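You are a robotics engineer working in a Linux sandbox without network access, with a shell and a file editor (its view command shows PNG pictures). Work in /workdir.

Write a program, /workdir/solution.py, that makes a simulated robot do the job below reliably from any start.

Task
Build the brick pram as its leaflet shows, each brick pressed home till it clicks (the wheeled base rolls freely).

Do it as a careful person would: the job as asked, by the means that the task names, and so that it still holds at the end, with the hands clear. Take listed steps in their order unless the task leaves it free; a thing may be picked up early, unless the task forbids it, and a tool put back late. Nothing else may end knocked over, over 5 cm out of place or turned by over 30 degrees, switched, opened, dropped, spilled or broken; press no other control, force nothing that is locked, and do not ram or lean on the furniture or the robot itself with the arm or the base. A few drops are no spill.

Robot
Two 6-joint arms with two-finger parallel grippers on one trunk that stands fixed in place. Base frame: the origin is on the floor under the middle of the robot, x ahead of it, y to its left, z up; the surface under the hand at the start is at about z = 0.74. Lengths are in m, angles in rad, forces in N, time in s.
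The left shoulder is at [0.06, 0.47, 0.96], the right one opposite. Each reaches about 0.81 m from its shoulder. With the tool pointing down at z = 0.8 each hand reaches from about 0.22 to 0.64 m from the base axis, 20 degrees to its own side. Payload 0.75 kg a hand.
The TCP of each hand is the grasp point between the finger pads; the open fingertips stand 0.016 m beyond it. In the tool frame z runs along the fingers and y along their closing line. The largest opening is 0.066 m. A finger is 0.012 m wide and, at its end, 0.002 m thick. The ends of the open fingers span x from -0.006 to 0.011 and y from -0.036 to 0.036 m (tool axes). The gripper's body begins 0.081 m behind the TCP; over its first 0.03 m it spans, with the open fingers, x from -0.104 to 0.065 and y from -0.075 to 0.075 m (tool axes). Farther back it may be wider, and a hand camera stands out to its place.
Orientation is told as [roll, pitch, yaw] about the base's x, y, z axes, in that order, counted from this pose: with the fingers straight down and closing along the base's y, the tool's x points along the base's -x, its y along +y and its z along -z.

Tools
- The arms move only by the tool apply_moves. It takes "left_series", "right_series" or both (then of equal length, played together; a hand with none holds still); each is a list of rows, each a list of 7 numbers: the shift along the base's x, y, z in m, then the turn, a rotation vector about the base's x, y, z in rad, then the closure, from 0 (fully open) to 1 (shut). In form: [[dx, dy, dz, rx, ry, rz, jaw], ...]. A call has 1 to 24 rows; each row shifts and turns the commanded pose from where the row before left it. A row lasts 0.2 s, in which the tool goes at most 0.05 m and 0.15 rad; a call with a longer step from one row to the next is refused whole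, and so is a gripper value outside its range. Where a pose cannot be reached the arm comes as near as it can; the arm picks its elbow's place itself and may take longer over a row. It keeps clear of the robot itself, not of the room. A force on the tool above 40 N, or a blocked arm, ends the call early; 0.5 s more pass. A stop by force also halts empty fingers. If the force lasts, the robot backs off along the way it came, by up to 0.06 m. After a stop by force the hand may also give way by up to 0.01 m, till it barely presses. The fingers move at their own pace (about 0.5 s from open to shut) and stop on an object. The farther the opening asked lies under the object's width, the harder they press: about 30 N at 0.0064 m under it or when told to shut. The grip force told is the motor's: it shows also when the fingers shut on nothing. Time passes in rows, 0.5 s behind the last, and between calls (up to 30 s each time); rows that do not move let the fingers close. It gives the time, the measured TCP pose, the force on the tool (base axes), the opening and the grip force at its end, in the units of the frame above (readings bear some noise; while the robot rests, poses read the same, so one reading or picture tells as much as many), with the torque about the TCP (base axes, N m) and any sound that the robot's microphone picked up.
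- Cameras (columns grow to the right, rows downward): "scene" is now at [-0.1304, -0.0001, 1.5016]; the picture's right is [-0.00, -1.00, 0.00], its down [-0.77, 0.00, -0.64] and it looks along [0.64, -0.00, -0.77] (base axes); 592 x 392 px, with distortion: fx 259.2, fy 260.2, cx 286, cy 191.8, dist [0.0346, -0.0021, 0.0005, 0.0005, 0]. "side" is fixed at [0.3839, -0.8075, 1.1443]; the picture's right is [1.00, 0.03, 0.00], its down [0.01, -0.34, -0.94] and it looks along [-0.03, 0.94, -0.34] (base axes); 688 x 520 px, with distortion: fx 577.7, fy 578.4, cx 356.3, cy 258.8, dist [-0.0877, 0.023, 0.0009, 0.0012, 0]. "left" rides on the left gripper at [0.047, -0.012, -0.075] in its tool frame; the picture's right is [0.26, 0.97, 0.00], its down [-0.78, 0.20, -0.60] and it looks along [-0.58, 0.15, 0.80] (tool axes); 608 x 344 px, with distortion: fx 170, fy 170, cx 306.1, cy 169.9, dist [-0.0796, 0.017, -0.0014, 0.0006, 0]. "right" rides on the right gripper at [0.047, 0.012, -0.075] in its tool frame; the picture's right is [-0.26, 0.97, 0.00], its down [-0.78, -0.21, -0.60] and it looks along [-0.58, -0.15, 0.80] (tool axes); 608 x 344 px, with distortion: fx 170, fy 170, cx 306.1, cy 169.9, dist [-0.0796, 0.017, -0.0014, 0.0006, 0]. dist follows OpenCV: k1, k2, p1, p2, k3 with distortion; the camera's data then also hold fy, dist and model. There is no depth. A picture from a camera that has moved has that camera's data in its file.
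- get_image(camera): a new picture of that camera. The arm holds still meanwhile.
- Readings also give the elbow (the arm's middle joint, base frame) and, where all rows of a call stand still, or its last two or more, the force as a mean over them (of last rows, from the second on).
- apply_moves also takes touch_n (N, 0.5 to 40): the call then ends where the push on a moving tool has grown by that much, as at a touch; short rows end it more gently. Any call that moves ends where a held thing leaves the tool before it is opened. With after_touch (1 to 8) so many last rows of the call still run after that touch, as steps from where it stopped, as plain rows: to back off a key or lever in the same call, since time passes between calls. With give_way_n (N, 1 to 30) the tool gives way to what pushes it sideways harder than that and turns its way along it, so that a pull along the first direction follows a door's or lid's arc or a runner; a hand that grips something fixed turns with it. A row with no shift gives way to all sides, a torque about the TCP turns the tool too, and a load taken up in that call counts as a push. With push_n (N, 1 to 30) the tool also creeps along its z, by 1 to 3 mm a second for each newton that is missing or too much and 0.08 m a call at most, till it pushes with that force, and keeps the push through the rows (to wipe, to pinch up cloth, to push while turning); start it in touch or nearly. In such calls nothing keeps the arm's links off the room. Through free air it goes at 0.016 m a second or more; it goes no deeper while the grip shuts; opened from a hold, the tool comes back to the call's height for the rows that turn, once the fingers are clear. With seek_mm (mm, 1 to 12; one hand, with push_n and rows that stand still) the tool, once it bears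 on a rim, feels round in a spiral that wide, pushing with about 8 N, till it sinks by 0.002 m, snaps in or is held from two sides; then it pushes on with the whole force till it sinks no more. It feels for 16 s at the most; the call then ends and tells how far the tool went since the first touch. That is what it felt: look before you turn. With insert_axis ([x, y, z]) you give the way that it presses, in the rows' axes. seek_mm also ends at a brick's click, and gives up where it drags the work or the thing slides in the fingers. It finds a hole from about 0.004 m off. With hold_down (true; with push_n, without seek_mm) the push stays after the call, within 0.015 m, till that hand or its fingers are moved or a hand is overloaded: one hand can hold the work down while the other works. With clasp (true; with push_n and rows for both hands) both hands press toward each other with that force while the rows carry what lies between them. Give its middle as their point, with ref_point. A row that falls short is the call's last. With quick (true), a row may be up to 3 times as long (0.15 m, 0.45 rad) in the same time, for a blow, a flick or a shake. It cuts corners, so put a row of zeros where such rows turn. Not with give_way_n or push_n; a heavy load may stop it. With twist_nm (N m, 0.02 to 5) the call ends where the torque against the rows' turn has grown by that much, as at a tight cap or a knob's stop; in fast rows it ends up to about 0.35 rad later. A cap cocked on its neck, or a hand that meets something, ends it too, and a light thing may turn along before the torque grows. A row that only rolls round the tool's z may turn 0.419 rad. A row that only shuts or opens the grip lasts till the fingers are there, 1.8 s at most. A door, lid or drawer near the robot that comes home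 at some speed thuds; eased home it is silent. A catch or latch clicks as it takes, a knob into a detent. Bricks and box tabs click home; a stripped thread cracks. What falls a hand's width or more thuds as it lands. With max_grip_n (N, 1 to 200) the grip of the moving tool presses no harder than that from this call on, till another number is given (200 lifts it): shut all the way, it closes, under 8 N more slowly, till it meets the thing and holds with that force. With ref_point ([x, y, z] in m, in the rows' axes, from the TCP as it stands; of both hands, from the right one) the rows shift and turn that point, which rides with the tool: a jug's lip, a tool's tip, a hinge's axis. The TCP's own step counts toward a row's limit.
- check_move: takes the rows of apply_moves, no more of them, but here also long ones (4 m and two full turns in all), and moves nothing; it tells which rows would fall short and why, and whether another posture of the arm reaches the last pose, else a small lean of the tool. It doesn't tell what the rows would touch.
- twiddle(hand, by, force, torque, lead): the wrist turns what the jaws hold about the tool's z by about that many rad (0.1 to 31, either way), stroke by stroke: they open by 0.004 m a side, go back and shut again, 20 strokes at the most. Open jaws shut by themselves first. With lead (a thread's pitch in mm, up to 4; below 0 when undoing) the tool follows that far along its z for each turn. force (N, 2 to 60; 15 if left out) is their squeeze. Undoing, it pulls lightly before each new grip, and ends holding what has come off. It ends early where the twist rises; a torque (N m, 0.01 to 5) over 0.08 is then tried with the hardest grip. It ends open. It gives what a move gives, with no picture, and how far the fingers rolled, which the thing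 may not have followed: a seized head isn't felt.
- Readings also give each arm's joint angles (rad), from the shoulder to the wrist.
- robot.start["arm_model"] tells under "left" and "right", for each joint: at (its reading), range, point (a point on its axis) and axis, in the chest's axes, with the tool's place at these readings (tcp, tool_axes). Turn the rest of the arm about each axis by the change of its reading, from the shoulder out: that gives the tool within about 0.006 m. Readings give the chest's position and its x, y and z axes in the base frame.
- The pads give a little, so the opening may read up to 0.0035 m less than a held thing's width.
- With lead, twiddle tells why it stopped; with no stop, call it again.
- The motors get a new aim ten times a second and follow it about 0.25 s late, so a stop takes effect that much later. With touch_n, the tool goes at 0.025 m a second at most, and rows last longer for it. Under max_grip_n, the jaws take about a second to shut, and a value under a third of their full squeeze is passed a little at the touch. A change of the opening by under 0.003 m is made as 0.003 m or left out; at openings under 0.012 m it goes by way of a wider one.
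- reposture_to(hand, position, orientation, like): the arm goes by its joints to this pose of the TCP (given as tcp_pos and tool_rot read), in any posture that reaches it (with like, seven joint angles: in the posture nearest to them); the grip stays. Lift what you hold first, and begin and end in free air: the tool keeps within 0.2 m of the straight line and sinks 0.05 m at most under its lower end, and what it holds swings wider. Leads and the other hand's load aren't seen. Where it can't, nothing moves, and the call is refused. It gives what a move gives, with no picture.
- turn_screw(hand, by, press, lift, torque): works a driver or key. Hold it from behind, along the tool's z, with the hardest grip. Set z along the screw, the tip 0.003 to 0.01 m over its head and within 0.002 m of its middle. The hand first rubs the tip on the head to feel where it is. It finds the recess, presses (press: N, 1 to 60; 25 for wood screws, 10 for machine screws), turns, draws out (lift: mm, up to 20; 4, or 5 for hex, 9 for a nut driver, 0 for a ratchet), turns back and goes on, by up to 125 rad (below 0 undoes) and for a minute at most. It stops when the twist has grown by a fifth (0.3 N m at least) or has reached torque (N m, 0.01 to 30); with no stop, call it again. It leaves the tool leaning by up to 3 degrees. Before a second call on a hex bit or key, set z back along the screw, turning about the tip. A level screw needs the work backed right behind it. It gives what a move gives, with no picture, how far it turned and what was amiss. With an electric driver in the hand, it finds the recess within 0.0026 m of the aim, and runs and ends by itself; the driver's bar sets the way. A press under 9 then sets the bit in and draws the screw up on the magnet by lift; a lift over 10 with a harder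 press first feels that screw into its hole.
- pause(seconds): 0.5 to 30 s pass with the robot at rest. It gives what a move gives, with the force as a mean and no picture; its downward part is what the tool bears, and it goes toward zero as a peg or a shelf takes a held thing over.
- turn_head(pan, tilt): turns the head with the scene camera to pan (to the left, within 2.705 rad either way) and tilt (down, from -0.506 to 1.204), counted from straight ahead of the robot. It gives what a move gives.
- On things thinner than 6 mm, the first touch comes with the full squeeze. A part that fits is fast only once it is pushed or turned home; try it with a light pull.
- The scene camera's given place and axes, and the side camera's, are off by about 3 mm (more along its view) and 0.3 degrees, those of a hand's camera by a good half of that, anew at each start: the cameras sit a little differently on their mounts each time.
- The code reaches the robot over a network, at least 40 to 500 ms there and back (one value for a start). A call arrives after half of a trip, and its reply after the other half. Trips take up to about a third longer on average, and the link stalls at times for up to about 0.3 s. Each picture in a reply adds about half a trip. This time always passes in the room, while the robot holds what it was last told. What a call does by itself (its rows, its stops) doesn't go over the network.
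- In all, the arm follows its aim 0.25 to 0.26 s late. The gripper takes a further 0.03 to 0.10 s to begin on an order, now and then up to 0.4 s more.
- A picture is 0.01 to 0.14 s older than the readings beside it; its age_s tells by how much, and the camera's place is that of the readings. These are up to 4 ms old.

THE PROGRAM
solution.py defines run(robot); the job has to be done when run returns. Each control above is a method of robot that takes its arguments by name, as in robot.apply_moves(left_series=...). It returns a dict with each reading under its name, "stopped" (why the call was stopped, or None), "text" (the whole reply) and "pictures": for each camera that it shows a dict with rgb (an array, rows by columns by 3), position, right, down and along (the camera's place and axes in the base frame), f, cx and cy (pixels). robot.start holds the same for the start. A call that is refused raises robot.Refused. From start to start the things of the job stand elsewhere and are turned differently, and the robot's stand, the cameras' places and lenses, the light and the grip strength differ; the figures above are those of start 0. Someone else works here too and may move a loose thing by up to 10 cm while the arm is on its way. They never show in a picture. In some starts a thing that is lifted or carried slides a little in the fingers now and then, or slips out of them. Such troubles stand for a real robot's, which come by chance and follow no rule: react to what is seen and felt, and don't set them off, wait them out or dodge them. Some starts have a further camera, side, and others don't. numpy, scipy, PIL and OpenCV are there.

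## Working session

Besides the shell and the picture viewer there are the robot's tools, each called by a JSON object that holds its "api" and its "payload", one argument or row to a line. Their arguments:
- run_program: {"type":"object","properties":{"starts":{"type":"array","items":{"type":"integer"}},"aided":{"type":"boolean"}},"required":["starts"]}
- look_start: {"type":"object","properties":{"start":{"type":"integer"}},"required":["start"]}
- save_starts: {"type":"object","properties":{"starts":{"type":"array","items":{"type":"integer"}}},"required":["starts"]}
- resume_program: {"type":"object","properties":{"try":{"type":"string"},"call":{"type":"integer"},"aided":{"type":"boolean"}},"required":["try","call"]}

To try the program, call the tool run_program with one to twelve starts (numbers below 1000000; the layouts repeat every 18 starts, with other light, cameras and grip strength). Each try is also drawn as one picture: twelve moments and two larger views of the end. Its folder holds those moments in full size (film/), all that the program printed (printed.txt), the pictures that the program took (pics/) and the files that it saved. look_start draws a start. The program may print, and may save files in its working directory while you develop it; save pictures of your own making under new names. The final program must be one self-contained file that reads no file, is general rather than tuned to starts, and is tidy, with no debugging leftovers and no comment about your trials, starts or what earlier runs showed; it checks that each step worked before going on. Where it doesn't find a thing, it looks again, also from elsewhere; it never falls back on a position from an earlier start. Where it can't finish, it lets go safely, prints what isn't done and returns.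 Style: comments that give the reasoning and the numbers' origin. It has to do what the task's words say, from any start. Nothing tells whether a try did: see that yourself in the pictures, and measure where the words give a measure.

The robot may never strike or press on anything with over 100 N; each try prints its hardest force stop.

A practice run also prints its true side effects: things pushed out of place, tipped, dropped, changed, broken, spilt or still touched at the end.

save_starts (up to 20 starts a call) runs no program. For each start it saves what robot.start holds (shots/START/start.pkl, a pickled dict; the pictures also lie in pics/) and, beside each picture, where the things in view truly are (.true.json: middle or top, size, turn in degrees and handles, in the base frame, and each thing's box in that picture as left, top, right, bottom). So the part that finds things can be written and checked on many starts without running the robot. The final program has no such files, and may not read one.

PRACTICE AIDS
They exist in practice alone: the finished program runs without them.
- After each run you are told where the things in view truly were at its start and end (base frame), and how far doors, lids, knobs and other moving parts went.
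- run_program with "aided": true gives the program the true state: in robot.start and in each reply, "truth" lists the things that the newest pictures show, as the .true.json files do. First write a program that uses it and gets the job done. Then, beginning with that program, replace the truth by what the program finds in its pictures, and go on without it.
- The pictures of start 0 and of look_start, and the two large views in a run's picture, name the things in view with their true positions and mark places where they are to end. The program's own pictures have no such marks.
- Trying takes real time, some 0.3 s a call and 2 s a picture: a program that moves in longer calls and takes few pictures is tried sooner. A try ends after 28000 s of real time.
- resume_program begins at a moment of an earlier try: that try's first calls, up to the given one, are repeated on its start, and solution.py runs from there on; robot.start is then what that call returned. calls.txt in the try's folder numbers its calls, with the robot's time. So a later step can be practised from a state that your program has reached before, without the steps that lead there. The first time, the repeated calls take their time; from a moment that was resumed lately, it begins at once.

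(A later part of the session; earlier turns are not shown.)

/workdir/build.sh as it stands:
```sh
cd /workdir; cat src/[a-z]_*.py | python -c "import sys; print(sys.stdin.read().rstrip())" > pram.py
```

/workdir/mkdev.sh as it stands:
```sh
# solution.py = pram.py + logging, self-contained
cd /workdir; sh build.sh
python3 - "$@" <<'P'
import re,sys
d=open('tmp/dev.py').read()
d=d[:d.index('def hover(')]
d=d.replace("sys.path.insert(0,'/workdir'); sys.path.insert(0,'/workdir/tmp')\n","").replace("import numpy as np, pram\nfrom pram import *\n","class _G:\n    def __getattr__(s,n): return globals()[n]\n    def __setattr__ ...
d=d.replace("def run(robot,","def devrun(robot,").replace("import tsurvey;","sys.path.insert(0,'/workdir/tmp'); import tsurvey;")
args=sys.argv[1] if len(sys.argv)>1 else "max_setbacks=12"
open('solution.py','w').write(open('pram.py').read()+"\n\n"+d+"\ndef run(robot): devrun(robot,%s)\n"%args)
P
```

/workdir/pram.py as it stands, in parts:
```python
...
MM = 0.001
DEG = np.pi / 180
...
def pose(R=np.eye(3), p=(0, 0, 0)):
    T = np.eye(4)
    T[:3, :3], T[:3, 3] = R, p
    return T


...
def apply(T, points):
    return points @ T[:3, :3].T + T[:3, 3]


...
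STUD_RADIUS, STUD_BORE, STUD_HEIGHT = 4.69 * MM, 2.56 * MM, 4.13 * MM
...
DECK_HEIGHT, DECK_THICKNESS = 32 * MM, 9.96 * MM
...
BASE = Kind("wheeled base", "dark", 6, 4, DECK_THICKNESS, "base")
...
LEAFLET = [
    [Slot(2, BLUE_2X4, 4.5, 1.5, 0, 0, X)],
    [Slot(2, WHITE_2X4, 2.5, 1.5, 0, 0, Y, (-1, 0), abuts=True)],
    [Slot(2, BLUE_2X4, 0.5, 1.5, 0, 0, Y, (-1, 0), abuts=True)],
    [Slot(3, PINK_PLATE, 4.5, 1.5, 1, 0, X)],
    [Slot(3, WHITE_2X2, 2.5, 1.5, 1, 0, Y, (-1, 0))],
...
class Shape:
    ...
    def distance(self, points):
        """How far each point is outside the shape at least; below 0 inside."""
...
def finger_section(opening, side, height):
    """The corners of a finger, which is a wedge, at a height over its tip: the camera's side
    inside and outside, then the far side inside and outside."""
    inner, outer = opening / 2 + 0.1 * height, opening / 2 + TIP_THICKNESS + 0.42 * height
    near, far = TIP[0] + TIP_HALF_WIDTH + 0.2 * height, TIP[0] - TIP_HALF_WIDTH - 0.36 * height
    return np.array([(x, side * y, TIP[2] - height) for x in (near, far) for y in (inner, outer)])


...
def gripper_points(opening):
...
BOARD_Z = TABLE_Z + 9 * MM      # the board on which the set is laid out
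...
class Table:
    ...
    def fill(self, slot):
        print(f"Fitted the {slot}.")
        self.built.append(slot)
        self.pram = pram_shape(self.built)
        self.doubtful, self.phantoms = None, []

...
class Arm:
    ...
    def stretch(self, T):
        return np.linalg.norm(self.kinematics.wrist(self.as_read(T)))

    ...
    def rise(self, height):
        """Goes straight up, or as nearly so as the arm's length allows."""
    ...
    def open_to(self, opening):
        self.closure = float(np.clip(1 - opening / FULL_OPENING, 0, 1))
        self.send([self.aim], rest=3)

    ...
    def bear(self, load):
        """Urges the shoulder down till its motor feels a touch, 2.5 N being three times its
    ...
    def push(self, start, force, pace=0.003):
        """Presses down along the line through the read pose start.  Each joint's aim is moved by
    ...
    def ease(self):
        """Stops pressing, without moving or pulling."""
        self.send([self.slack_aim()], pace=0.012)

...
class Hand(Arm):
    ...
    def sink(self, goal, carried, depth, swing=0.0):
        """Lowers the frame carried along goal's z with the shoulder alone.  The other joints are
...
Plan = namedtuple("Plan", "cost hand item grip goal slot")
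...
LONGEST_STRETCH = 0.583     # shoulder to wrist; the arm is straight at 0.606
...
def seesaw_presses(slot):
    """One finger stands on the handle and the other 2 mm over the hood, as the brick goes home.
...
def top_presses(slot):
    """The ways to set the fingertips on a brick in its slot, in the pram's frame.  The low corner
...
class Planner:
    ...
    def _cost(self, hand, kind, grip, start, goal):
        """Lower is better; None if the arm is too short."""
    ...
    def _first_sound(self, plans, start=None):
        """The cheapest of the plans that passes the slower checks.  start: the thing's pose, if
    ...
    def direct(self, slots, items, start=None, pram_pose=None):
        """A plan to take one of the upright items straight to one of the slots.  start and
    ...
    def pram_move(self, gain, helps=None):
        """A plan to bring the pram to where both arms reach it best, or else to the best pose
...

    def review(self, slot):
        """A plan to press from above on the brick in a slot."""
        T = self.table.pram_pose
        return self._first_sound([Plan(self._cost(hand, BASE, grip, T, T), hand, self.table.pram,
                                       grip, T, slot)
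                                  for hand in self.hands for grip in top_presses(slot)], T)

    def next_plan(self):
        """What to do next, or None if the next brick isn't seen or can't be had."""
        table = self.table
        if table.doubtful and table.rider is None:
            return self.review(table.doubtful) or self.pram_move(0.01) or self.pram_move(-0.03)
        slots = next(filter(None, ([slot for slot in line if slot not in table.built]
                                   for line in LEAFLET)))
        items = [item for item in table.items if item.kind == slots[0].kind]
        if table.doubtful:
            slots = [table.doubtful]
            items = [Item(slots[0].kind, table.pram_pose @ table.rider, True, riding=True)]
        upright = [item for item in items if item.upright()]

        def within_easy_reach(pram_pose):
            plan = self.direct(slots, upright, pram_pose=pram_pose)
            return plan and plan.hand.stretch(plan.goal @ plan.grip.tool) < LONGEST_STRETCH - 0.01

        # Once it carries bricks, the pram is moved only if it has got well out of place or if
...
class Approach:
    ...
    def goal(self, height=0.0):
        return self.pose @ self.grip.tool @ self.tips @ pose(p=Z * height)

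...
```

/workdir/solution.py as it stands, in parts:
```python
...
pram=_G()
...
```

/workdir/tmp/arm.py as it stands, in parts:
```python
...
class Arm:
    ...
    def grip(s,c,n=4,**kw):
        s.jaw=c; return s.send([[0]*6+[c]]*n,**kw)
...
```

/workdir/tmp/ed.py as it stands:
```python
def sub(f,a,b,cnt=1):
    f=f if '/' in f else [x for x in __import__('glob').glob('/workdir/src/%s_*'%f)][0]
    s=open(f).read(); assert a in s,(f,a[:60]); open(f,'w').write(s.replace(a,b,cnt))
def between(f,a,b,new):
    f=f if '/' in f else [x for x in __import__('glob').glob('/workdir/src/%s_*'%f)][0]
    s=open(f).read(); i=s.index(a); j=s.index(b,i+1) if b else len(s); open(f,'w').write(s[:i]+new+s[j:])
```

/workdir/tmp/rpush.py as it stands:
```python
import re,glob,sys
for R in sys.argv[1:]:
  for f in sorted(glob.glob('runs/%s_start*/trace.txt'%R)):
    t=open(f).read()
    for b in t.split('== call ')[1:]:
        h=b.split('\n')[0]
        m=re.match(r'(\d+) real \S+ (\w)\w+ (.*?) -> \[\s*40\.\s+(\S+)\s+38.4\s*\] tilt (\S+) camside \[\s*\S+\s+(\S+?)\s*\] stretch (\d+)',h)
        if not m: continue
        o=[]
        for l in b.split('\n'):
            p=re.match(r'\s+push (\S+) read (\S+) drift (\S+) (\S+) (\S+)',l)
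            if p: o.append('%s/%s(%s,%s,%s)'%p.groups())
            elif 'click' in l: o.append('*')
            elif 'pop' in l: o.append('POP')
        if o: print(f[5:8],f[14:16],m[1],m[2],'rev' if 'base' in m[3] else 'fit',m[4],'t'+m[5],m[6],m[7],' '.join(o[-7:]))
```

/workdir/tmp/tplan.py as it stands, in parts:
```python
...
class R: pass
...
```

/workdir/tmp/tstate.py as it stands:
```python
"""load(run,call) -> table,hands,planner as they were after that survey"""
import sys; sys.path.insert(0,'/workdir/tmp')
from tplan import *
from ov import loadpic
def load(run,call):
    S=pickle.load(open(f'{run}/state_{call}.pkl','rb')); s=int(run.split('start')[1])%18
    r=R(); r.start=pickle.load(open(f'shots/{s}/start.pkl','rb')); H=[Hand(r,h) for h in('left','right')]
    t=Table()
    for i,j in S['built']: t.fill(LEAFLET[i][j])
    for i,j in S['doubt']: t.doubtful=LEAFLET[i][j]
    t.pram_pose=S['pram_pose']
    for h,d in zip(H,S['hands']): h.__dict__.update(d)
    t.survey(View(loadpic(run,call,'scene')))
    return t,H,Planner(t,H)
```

```bash
cd /workdir; cat > tmp/tsee.py <<'EOF'
import sys; sys.path.insert(0,'/workdir/tmp')
from tstate import *
import builtins, pram
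pram.print=lambda *a:None
np.set_printoptions(precision=1,suppress=True)
r=R(); r.start=pickle.load(open('shots/0/start.pkl','rb')); H=[Hand(r,h) for h in('left','right')]
t=Table(); t.board=np.float32([[0.3,-0.3],[0.7,-0.3],[0.7,0.3],[0.3,0.3]])
for l in LEAFLET[:9]:
    for s in l: t.fill(s)
P=Planner(t,H)
for slot in LEAFLET[9]+LEAFLET[10]:
  for x in (0.36,0.375,0.4,0.43,0.46,0.48):
    o=[]
    for y in (-0.06,0,0.06):
        t.pram_pose=pose(p=(x,y,BOARD_Z+DECK_HEIGHT)); p=P.review(slot)
        o.append('None' if not p else '%s t%d cam%s st%d op%.1f'%(p.hand.side[0],round(p.grip.tilt/DEG),(p.goal@p.grip.tool)[:2,0].round(0),p.hand.stretch(p.goal@p.grip.tool)*1e3,p.grip.opening*1e3))
    print(slot,slot.pose[1,3],x,' | '.join(o))
# geometry
for slot in LEAFLET[9]:
    t.fill(slot); 
    for g in seesaw_presses(slot)[::3]:
        c=np.vstack([apply(g.tool,finger_section(g.opening,s,0)) for s in(-1,1)])
        print(round(g.tilt/DEG),'low corners', (c[:4][c[:4,2].argsort()[:2]]*1e3).tolist().__repr__()[:0], (c[:4][c[:4,2].argsort()[:2]]*1e3).round(1).tolist(), (c[4:][c[4:,2].argsort()[:2]]*1e3).round(1).tolist(),'min dist %.1f'%(t.pram.distance(apply(g.tool,gripper_points(g.opening))).min()*1e3))
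EOF
python3 tmp/tsee.py
```

```text
yellow round of step 8 -0.024 0.36 r t12 cam[0. 1.] st516 op61.8 | r t-26 cam[-0. -1.] st522 op61.8 | l t12 cam[ 0. -1.] st550 op61.8
yellow round of step 8 -0.024 0.375 r t12 cam[0. 1.] st527 op61.8 | r t-26 cam[-0. -1.] st533 op61.8 | l t-26 cam[-0.  1.] st525 op61.8
yellow round of step 8 -0.024 0.4 r t12 cam[0. 1.] st546 op61.8 | r t-26 cam[-0. -1.] st551 op61.8 | l t-26 cam[-0.  1.] st544 op61.8
yellow round of step 8 -0.024 0.43 r t-26 cam[-0. -1.] st539 op61.8 | r t-26 cam[-0. -1.] st574 op61.8 | l t-26 cam[-0.  1.] st567 op61.8
yellow round of step 8 -0.024 0.46 r t-26 cam[-0. -1.] st564 op61.8 | None | None
yellow round of step 8 -0.024 0.48 None | None | None
yellow round of step 8 0.024 0.36 r t12 cam[0. 1.] st549 op61.8 | l t-26 cam[-0.  1.] st523 op61.8 | l t12 cam[ 0. -1.] st517 op61.8
yellow round of step 8 0.024 0.375 r t-26 cam[-0. -1.] st525 op61.8 | l t-26 cam[-0.  1.] st533 op61.8 | l t12 cam[ 0. -1.] st528 op61.8
yellow round of step 8 0.024 0.4 r t-26 cam[-0. -1.] st544 op61.8 | l t-26 cam[-0.  1.] st552 op61.8 | l t12 cam[ 0. -1.] st547 op61.8
yellow round of step 8 0.024 0.43 r t-26 cam[-0. -1.] st567 op61.8 | l t-26 cam[-0.  1.] st575 op61.8 | l t-26 cam[-0.  1.] st539 op61.8
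yellow round of step 8 0.024 0.46 None | None | l t-26 cam[-0.  1.] st564 op61.8
yellow round of step 8 0.024 0.48 None | None | None
yellow 1x4 of step 9 0.0 0.36 r t12 cam[0. 1.] st492 op61.8 | r t12 cam[0. 1.] st538 op61.8 | l t12 cam[ 0. -1.] st492 op61.8
yellow 1x4 of step 9 0.0 0.375 r t12 cam[0. 1.] st502 op61.8 | r t12 cam[0. 1.] st546 op61.8 | l t12 cam[ 0. -1.] st502 op61.8
yellow 1x4 of step 9 0.0 0.4 r t12 cam[0. 1.] st518 op61.8 | l t-26 cam[-0.  1.] st528 op61.8 | l t12 cam[ 0. -1.] st519 op61.8
yellow 1x4 of step 9 0.0 0.43 r t12 cam[0. 1.] st539 op61.8 | r t-26 cam[-0. -1.] st548 op61.8 | l t12 cam[ 0. -1.] st540 op61.8
yellow 1x4 of step 9 0.0 0.46 r t-26 cam[-0. -1.] st531 op61.8 | r t-26 cam[-0. -1.] st569 op61.8 | l t-26 cam[-0.  1.] st532 op61.8
yellow 1x4 of step 9 0.0 0.48 r t-26 cam[-0. -1.] st547 op61.8 | None | l t-26 cam[-0.  1.] st547 op61.8
12 low corners  [[-23.0, -23.9, 82.6], [-25.0, -23.9, 83.3]] [[37.4, -23.9, 61.4], [35.3, -23.9, 62.1]] min dist -0.4
-18 low corners  [[-23.0, -24.2, 82.6], [-25.0, -24.2, 83.3]] [[37.4, -24.2, 61.4], [35.3, -24.2, 62.1]] min dist -0.4
3 low corners  [[37.4, -24.0, 61.4], [37.6, -33.6, 61.8]] [[-23.0, -24.0, 82.6], [-22.8, -33.6, 83.0]] min dist -0.4
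-26 low corners  [[37.4, -23.5, 61.4], [35.3, -23.5, 62.1]] [[-23.0, -23.5, 82.6], [-25.0, -23.5, 83.3]] min dist -0.4
12 low corners  [[-23.0, 24.1, 82.6], [-25.0, 24.1, 83.3]] [[37.4, 24.1, 61.4], [35.3, 24.1, 62.1]] min dist -0.4
-18 low corners  [[-23.0, 23.8, 82.6], [-25.0, 23.8, 83.3]] [[37.4, 23.8, 61.4], [35.3, 23.8, 62.1]] min dist -0.4
3 low corners  [[37.4, 24.0, 61.4], [37.6, 14.4, 61.8]] [[-23.0, 24.0, 82.6], [-22.8, 14.4, 83.0]] min dist -0.4
-26 low corners  [[37.4, 24.5, 61.4], [35.3, 24.5, 62.1]] [[-23.0, 24.5, 82.6], [-25.0, 24.5, 83.3]] min dist -0.4
```

```bash
cd /workdir; cat > tmp/e10.py <<'EOF'
import sys; sys.path.insert(0,'/workdir/tmp')
from ed import *
sub('g','''    def review(self, slot):
        """A plan to press from above on the brick in a slot."""
        T = self.table.pram_pose
        return self._first_sound([Plan(self._cost(hand, BASE, grip, T, T), hand, self.table.pram,
                                       grip, T, slot)
                                  for hand in self.hands for grip in top_presses(slot)], T)
''','''    def review(self, T):
        """A plan to press from above on the doubtful brick, with the pram at T."""
        pram, slot = self.table.pram, self.table.doubtful
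        return self._first_sound([Plan(self._cost(hand, BASE, grip, T, T), hand, pram, grip, T, slot)
                                  for hand in self.hands for grip in top_presses(slot)], T)

    @staticmethod
    def _is_easy(plan):
        """Whether the plan would hold with the pram a centimetre farther off."""
        return plan and plan.hand.stretch(plan.goal @ plan.grip.tool) < LONGEST_STRETCH - 0.01
''')
sub('g','''            return self.review(table.doubtful) or self.pram_move(0.01) or self.pram_move(-0.03)
''','''            return (self.review(table.pram_pose)
                    or self.pram_move(-0.08, lambda T: self._is_easy(self.review(T)))
                    or self.pram_move(-0.03))
''')
sub('g','''            plan = self.direct(slots, upright, pram_pose=pram_pose)
            return plan and plan.hand.stretch(plan.goal @ plan.grip.tool) < LONGEST_STRETCH - 0.01
''','''            return self._is_easy(self.direct(slots, upright, pram_pose=pram_pose))
''')
sub('g','''        return self._first_sound([Plan(self._cost(hand, BASE, grip, T, T), hand, pram, grip, T, slot)
                                  for hand in self.hands for grip in top_presses(slot)], T)
''','''        plans = [Plan(self._cost(hand, BASE, grip, T, T), hand, pram, grip, T, slot)
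                 for hand in self.hands for grip in top_presses(slot)]
        return self._first_sound(plans, T)
''')
EOF
python3 tmp/e10.py; sh build.sh; python3 tmp/rpush.py 042 | cut -c1-220 | head -50
cat > tmp/tsee2.py <<'EOF'
import sys,time; sys.path.insert(0,'/workdir/tmp')
from tstate import *
import pram; pram.print=lambda *a:None
for run,call in (('041_start45',691),('038_start29',947),('042_start32',875),('042_start38',761)):
    t,H,P=load('runs/'+run,call)
    for s in LEAFLET[9]:
        t.doubtful=s; t.rider=None; t0=time.time(); p=P.next_plan()
        print(run,t.pram_pose[:2,3].round(3),s.pose[1,3],p and (p.hand.side,round(p.grip.tilt/DEG),str(p.slot),p.goal[:2,3].round(3),round(p.hand.stretch(p.goal@p.grip.tool),3)),'%.1fs'%(time.time()-t0))
EOF
python3 tmp/tsee2.py
```

```text
042 19 610 l fit 24. t12 -1. 528 3/8.1(-1.2,-0.2,-1.3) 5.5/6.1(-0.8,-0.0,-3.6)
042 19 652 l rev 24. t12 -1. 524 4/6.9(0.6,0.4,-0.1) 6.5/8.3(1.1,1.1,-0.3) 8.5/3.4(-2.0,2.9,-8.6)
042 19 684 l rev 24. t-26 0.9 523 4/8.3(0.2,0.1,-0.1) 6.5/12.9(1.0,0.3,-0.2) 8.5/1.9(-2.9,3.4,-13.7)
042 19 717 r rev 24. t-26 -0.9 525 4/12.6(1.2,0.3,-0.4) 6.5/13.9(-0.0,-0.0,-0.5) 8.5/1.7(-3.9,-4.7,-16.7)
042 19 763 r rev 24. t12 -1. 541 4/10.0(0.1,0.1,-0.1) 6.5/11.2(0.6,-0.1,-0.4) 8.5/16.0(0.6,-0.1,-0.5)
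042 24 819 l fit 24. t12 -1. 554 3/8.4(-1.0,0.1,-2.8) 5.5/14.0(-0.0,0.1,-3.0)
042 24 879 l rev 24. t-26 0.9 523 * 4/10.3(1.0,0.5,-0.2) 6.5/1.3(-1.3,3.6,-12.5) 8.5/2.5(-3.6,5.2,-28.6)
042 26 629 r fit -24. t12 1. 525 3/3.9(-0.9,0.6,-1.2) 5.5/5.0(-1.5,0.5,-2.8)
042 26 671 r rev -24. t12 1. 514 4/12.8(0.7,0.8,-0.3) * 6.5/10.5(-0.0,0.2,-0.3) 8.5/1.7(-2.8,-2.6,-11.2)
042 26 696 l fit 24. t12 -1. 535 3/6.5(-0.4,0.2,-1.2) 5.5/7.8(-0.2,0.1,-2.0)
042 26 746 r rev 24. t12 1. 536 * 4/8.0(-0.5,0.6,-0.2) 6.5/10.5(-0.1,0.7,-0.4) 8.5/2.5(-3.3,-3.3,-15.8)
042 28 651 r fit -24. t-26 -0.9 531 3/5.4(-0.2,-0.4,-1.2) 5.5/9.8(-0.9,-0.3,-2.8)
042 28 711 r rev -24. t-26 -0.9 538 * 4/11.2(0.9,-0.1,-0.0) 6.5/3.3(-3.5,-5.6,-18.0) 8.5/1.8(-4.5,-6.7,-39.1)
042 30 683 r fit -24. t-26 -0.9 534 3/6.5(-0.8,0.1,-2.2) * 5.5/9.2(0.3,0.1,-3.1)
042 30 744 r rev -24. t-26 -0.9 524 * 4/7.8(0.2,-0.3,-0.2) 6.5/10.7(0.4,-0.5,-0.6) 8.5/13.6(0.4,-0.6,-0.7)
042 30 775 l fit 24. t-26 0.9 530 3/5.4(-0.1,0.2,-1.0) 5.5/11.7(-0.4,0.3,-2.0) *
042 32 826 l fit 24. t-26 0.9 571 3/5.1(-0.7,-0.1,-1.5) * 5.5/11.7(-0.3,-0.4,-2.0) POP
042 32 875 l rev 24. t-26 0.9 571 * 4/4.2(-1.2,1.4,-5.8) 6.5/2.7(-3.4,4.1,-18.4) 8.5/3.2(-5.3,6.2,-40.4)
042 34 615 l fit 24. t12 -1. 509 3/4.8(-0.6,-0.3,-1.9) * 5.5/10.8(-0.5,0.0,-3.6)
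042 34 673 r fit -24. t-26 -0.9 529 3/8.9(0.2,-0.1,-1.1) 5.5/4.3(0.5,-0.2,-2.6)
042 34 748 r rev -24. t12 1. 552 4/10.2(0.4,-0.6,-0.7) * 6.5/12.3(1.3,-0.5,-0.6) 8.5/4.4(-3.1,-5.6,-17.3)
042 34 781 r rev -24. t12 -1. 542 4/5.1(0.8,-0.5,-0.6) 6.5/9.2(0.9,-0.6,-0.8) 8.5/14.9(0.9,-0.5,-0.9)
042 35 588 l fit 24. t12 -1. 523 3/5.9(-0.2,0.0,-1.1) * 5.5/9.0(-1.7,0.3,-3.0)
042 35 656 r fit -24. t-26 -0.9 539 3/7.4(-0.8,-0.0,-1.3) 5.5/11.7(-1.0,-0.4,-2.9)
042 35 703 l rev -24. t-26 0.9 521 * 4/11.0(0.0,-0.0,-0.0) 6.5/11.5(0.3,0.1,-0.0) 8.5/11.9(-0.5,-0.0,0.0)
042 38 686 r fit -24. t12 1. 546 3/5.2(-0.0,0.0,-0.2) 5.5/5.1(0.2,-0.2,-0.6)
042 38 761 r rev -24. t12 1. 552 * 4/9.4(-0.5,-0.1,-0.8) 6.5/3.1(-2.4,-3.0,-13.1) 8.5/1.6(-3.9,-5.4,-29.2)
041_start45 [ 0.457 -0.003] -0.024 ('right', 30, 'None', array([ 0.456, -0.045]), np.float64(0.508)) 0.1s
041_start45 [ 0.457 -0.003] 0.024 ('left', 30, 'None', array([0.456, 0.045]), np.float64(0.508)) 0.1sTraceback (most recent call last):
  File "/workdir/tmp/tsee2.py", line 5, in <module>
    t,H,P=load('runs/'+run,call)
          ~~~~^^^^^^^^^^^^^^^^^^
  File "/workdir/tmp/tstate.py", line 6, in load
    S=pickle.load(open(f'{run}/state_{call}.pkl','rb')); s=int(run.split('start')[1])%18
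                  ~~~~^^^^^^^^^^^^^^^^^^^^^^^^^^^^^^^^
FileNotFoundError: [Errno 2] No such file or directory: 'runs/038_start29/state_947.pkl'
```

```bash
cd /workdir; cat > tmp/e11.py <<'EOF'
import sys; sys.path.insert(0,'/workdir/tmp')
from ed import *
between('h','''        """The last push on a big brick is quick''','''        hand, slot = self.hand, self.slot''','''        """The last push on a big brick is quick enough to get past the robot's stop at 40 N, and
        ends at 50 N.  The handle's long bricks get every push, as a click there may be a lower
        brick's.  If the hand sinks by more than a stud's height, the pram is giving way."""
''')
between('h','''        hand.sink(self.goal(), self.tips, 3 * MM)
        hand.bear(2 if''','''        hand.ease()
        hand.rise(0.03)
        hand.open_to(FULL''','''        clicks = hand.clicks
        hand.sink(self.goal(), self.tips, 3 * MM)
        hand.bear(2 if slot.overhangs else 3)
        start, forces = hand.read_pose, (10, 17, 24, 30, 50)[:1 + slot.studs // 2]
        if slot.overhangs:
            forces = (4, 6.5, 8.5, 14, 20, 27)[:2 + slot.studs]
        for force in forces:
            if hand.clicks > clicks and not slot.tips_pram \\
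                    or start[2, 3] - hand.read_pose[2, 3] > STUD_HEIGHT + 2.5 * MM \\
                    or hand.push(start, force, 0.003 if force < 40 else 0.012):
                break
''')
EOF
python3 tmp/e11.py; sh mkdev.sh "max_setbacks=6,resume='auto',stop_after=12"; for s in 19 24 28 32 38; do echo $s $(grep -n "^== call\|survey" runs/042_start$s/trace.txt | grep -B1 "wheeled base -> \[40" | head -2 | cut -c1-110); done
```

```text
19 505: survey 652 4 / 4 [341. -13.11] 506:== call 652 real 1333s: left wheeled base -> [40. 24. 38.4] tilt 12 camside [ 0. -1.] stretch 524
24 688: survey 879 4 / 4 [405.63 15.94] 689:== call 879 real 1848s: left wheeled base -> [40. 24. 38.4] tilt -26 camside [0. 0.9] stretch 523
28
32 765: survey 875 3 / 4 [459.53 -13.33] 766:== call 875 real 1607s: left wheeled base -> [40. 24. 38.4] tilt -26 camside [-0.1 0.9] stretch 571
38
```

```bash
cd /workdir; grep "^== call" runs/042_start28/trace.txt | tail -8 | cut -c1-120; grep "^== call" runs/042_start38/trace.txt | tail -5| cut -c1-120; ls runs/042_start28/state_7* runs/042_start38/state_7* runs/042_start28/state_69*
```

```text
== call 600 real 1454s: right red slope -> [-32.    0.   57.6] tilt 20 camside [0.9 0.1] stretch 513
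== call 651 real 1572s: right yellow round -> [ 40.  -24.   38.4] tilt -26 camside [ 0.1 -0.9] stretch 531
== call 696 real 1660s: right wheeled base -> [ 40.  -24.   38.4] tilt -26 camside [ 0.1 -0.9] stretch 537
== call 711 real 1680s: right wheeled base -> [ 40.  -24.   38.4] tilt -26 camside [ 0.1 -0.9] stretch 538
== call 746 real 1757s: left wheeled base -> [ 40.  -24.   38.4] tilt 12 camside [-0.7  0.7] stretch 533
== call 755 real 1782s: left wheeled base -> [ 40.  -24.   38.4] tilt 12 camside [ 0.7 -0.7] stretch 452
== call 792 real 1906s: right wheeled base -> [ 40.  -24.   38.4] tilt 12 camside [-0.7  0.7] stretch 513
== call 813 real 1976s: left wheeled base -> [ 40.  -24.   38.4] tilt 3 camside [-0.7  0.7] stretch 503
== call 572 real 1149s: right red 2x4 -> [-32.    0.   38.4] tilt 20 camside [0.1 0.9] stretch 502
== call 621 real 1248s: right red slope -> [-32.    0.   57.6] tilt 20 camside [ 0.9 -0.1] stretch 547
== call 686 real 1378s: right yellow round -> [ 40.  -24.   38.4] tilt 12 camside [0.1 1. ] stretch 546
== call 761 real 1511s: right wheeled base -> [ 40.  -24.   38.4] tilt 12 camside [0.1 1. ] stretch 552
== call 844 real 1777s: left wheeled base -> [ 40.  -24.   38.4] tilt 3 camside [-0.7  0.7] stretch 529
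runs/042_start28/state_696.pkl
runs/042_start28/state_711.pkl
runs/042_start28/state_746.pkl
runs/042_start28/state_755.pkl
runs/042_start28/state_766.pkl
runs/042_start28/state_779.pkl
runs/042_start28/state_78.pkl
runs/042_start28/state_792.pkl
runs/042_start38/state_761.pkl
runs/042_start38/state_792.pkl
```

{"api": "resume_program", "payload": {
  "try": "042_start38",
  "call": 761
}}

```text
start 38: the program ran to its end; ended at 1087 s after 70 calls; force stops 0; side effects: none; picture: runs/043_start38/film.png
truly, at the start (base frame, m): dark grey wheeled base middle [0.51, 0.02, 0.767], turned 0.0 degrees; blue two-by-four brick middle [0.447, -0.36, 0.761], turned -143.0 degrees; white two-by-four brick middle [0.427, 0.242, 0.761], turned 91.0 degrees; blue two-by-four brick middle [0.491, 0.212, 0.761], turned 93.0 degrees; white two-by-two brick middle [0.493, 0.36, 0.761], turned 94.0 degrees; pink two-by-two building plate middle [0.496, 0.293, 0.754], turned 86.0 degrees; blue one-by-four brick middle [0.365, -0.273, 0.761], turned -79.0 degrees; blue one-by-four brick middle [0.369, -0.152, 0.761], turned 91.0 degrees; red two-by-four brick middle [0.496, -0.148, 0.761], turned 91.0 degrees; red two-by-four brick middle [0.43, 0.341, 0.761], turned 91.0 degrees; red two-by-four sloped brick middle [0.428, -0.151, 0.761], turned 2.0 degrees; yellow round brick middle [0.373, 0.37, 0.761], turned -91.0 degrees; yellow round brick middle [0.383, -0.349, 0.761], turned 42.0 degrees; yellow one-by-four brick middle [0.369, 0.192, 0.761], turned 90.0 degrees; black one-by-four building plate middle [0.371, 0.294, 0.754], turned -92.0 degrees; toy wheel middle [0.477, 0.06, 0.763], turned to 0.0 degrees (shut 0.0, open 360.0)
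truly, at the end (base frame, m): dark grey wheeled base middle [0.4, -0.004, 0.767], turned -7.0 degrees; blue two-by-four brick middle [0.368, 0.0, 0.793], turned -97.0 degrees; white two-by-four brick middle [0.4, -0.004, 0.793], turned 83.0 degrees; blue two-by-four brick middle [0.432, -0.008, 0.793], turned 83.0 degrees; white two-by-two brick middle [0.4, -0.004, 0.812], turned 83.0 degrees; pink two-by-two building plate middle [0.432, -0.008, 0.806], turned 83.0 degrees; blue one-by-four brick middle [0.419, 0.018, 0.812], turned -7.0 degrees; blue one-by-four brick middle [0.413, -0.03, 0.812], turned 173.0 degrees; red two-by-four brick middle [0.369, -0.001, 0.831], turned 83.0 degrees; red two-by-four brick middle [0.368, 0.0, 0.812], turned 83.0 degrees; red two-by-four sloped brick middle [0.369, -0.001, 0.85], turned 173.0 degrees; yellow round brick middle [0.443, 0.015, 0.831], turned -79.0 degrees; yellow round brick middle [0.437, -0.033, 0.831], turned 26.0 degrees; yellow one-by-four brick middle [0.369, 0.192, 0.761], turned 90.0 degrees; black one-by-four building plate middle [0.371, 0.293, 0.754], turned -92.0 degrees; toy wheel middle [0.438, 0.032, 0.763], turned to -79.2 degrees (shut 0.0, open 360.0)
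truly, parts that move: toy wheel turns from 0 (shut) to 360 (open) degrees: 0 at the start, -132.4 to 13.9 on the way, -79.2 at the end
resume /042_start38/state_761.pkl
built 12 {'move': 48, 'pic': 22, 'calls': 831} 149s
```

```bash
cd /workdir; grep -v "step\|urge\|mount" runs/043_start38/trace.txt | cut -c1-150 | head -70
```

```text
  survey 767 4 / 4 [400.28  -3.62]
== call 767 real 5s: right wheeled base -> [ 40.  -24.   38.4] tilt -26 camside [-0.3 -0.9] stretch 538
    769 near entry 0.0 level True  lean [ 0.7   0.14 -0.05] bias [-3.94 -0.2   1.92]
   770 find_brick  -0.06  -0.02   1.87  -0.13  -0.05   0.00
    773 pick   0.16  -0.03   9.49   0.27   0.11  -0.06  lean 1.7 -0.9 sup 0.67
    775 pick   0.55  -0.49   6.12  -0.08  -0.22  -0.34  lean 1.7 -0.9 sup 0.68
       sink 3.0 swing 0.0
       push 4 read 9.4 drift 0.2 0.3 -0.2
     !! 783 apply_moves ['heard: click']
       push 6.5 read 9.4 drift 1.1 -0.0 -0.6
   787 find_brick  -0.04  -0.08   0.13   0.09  -0.09  -0.00
  survey 791 3 / 3 [400.28  -3.62]
== call 791 real 56s: left yellow round -> [40.  24.  38.4] tilt -26 camside [0.1 0.9] stretch 538
    792 near entry 12.6 level True  lean [ 1.15 -3.88  0.06] bias [ -1.15 -15.21  -1.1 ]
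    795 pick  -0.85  -4.23  19.98   0.11  -0.64   0.16  lean 2.0 -2.1 sup 0.92
    797 pick  -0.47  -1.05  19.80   0.76  -0.51  -0.43  lean 2.0 -2.1 sup 0.95
    800 pick  -0.57  -1.05  -1.06  -0.33  -0.47   0.09  lean 2.0 -2.1 sup 0.85
    805 gap    3.45  -9.10  60.92   0.41  -2.52  -2.37 load -2.0  held   0.30   0.51   1.55  -0.32   0.65  -0.00  tip 0.0 0.0  sup 0.99 0.76
    807 gap   -0.59   2.33  16.16   0.52   1.15  -0.71 load  2.3  held   0.37   1.05   1.77   0.46   1.01  -0.00  tip 0.0 -0.0  sup 1.00 0.69
    809 gap    0.07  -0.42  16.16   0.67   0.81  -0.57 load -1.0  held   0.30   0.90   1.64   0.56   1.05  -0.01  tip -0.0 0.0  sup 1.00 0.71
    811 gap   -0.27   0.30   8.60   0.10   0.04  -0.36 load  1.0  held   0.43   1.05   1.77   0.45   0.90  -0.00  tip 0.0 -0.0  sup 1.00 0.69
    813 gap    0.80   3.18   8.22   1.17  -0.08   0.62 load -2.1  held   0.37   1.08   1.73   0.51   0.76  -0.00  tip -0.0 0.0  sup 1.00 0.71
    line_up -> True
       sink 3.3 swing 0.0
    818 gap    0.46   2.69   4.51   1.17   0.27   0.45 load  2.4  held   0.39   1.12   1.75   0.46   0.67  -0.00  tip 0.1 -0.2  sup 1.00 0.72
    820 gap    0.48   2.37   4.37   1.06   0.19   0.44 load  3.5  held   0.42   1.10   1.75   0.42   0.70  -0.00  tip 0.3 -0.1  sup 1.00 0.73
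    822 gap    0.04   0.10   3.56   1.04   0.17   0.25 load  0.9  held   0.52   1.13   1.77   0.47   0.68  -0.00  tip 0.3 -0.2  sup 1.00 0.72
    slide -> True
       push 3 read 4.0 drift -0.9 -0.2 -1.1
    824 gap    0.02   0.02   2.98   0.93   0.27   0.02 load  3.9  held   0.48   1.09   1.76   0.51   0.78  -0.00  tip 0.3 -0.1  sup 1.00 0.70
       push 5.5 read 6.4 drift -1.4 -0.0 -3.8
    826 gap    0.07   0.11   0.14   1.28   0.28  -0.01 load  5.6  held   0.52   1.08   1.73   0.56   0.59  -0.00  tip 0.3 -0.1  sup 0.97 0.71
       push 5.5 read 8.4 drift -0.8 -0.3 -4.1
    828 gap    0.24  -0.73  -0.17   0.53   0.02   0.10 load  7.9  held   0.21   0.20   1.37  -0.10   0.83  -0.00  tip 0.3 -0.1  sup 0.99 0.71
    press -> True
     !! 830 apply_moves ['heard: click']
```

```bash
cd /workdir; sh mkdev.sh "max_setbacks=14"; rm -rf src_044; cp -r src src_044; python3 -c "import solution"; awk 'length>100' pram.py | wc -l
```

```text
0
```

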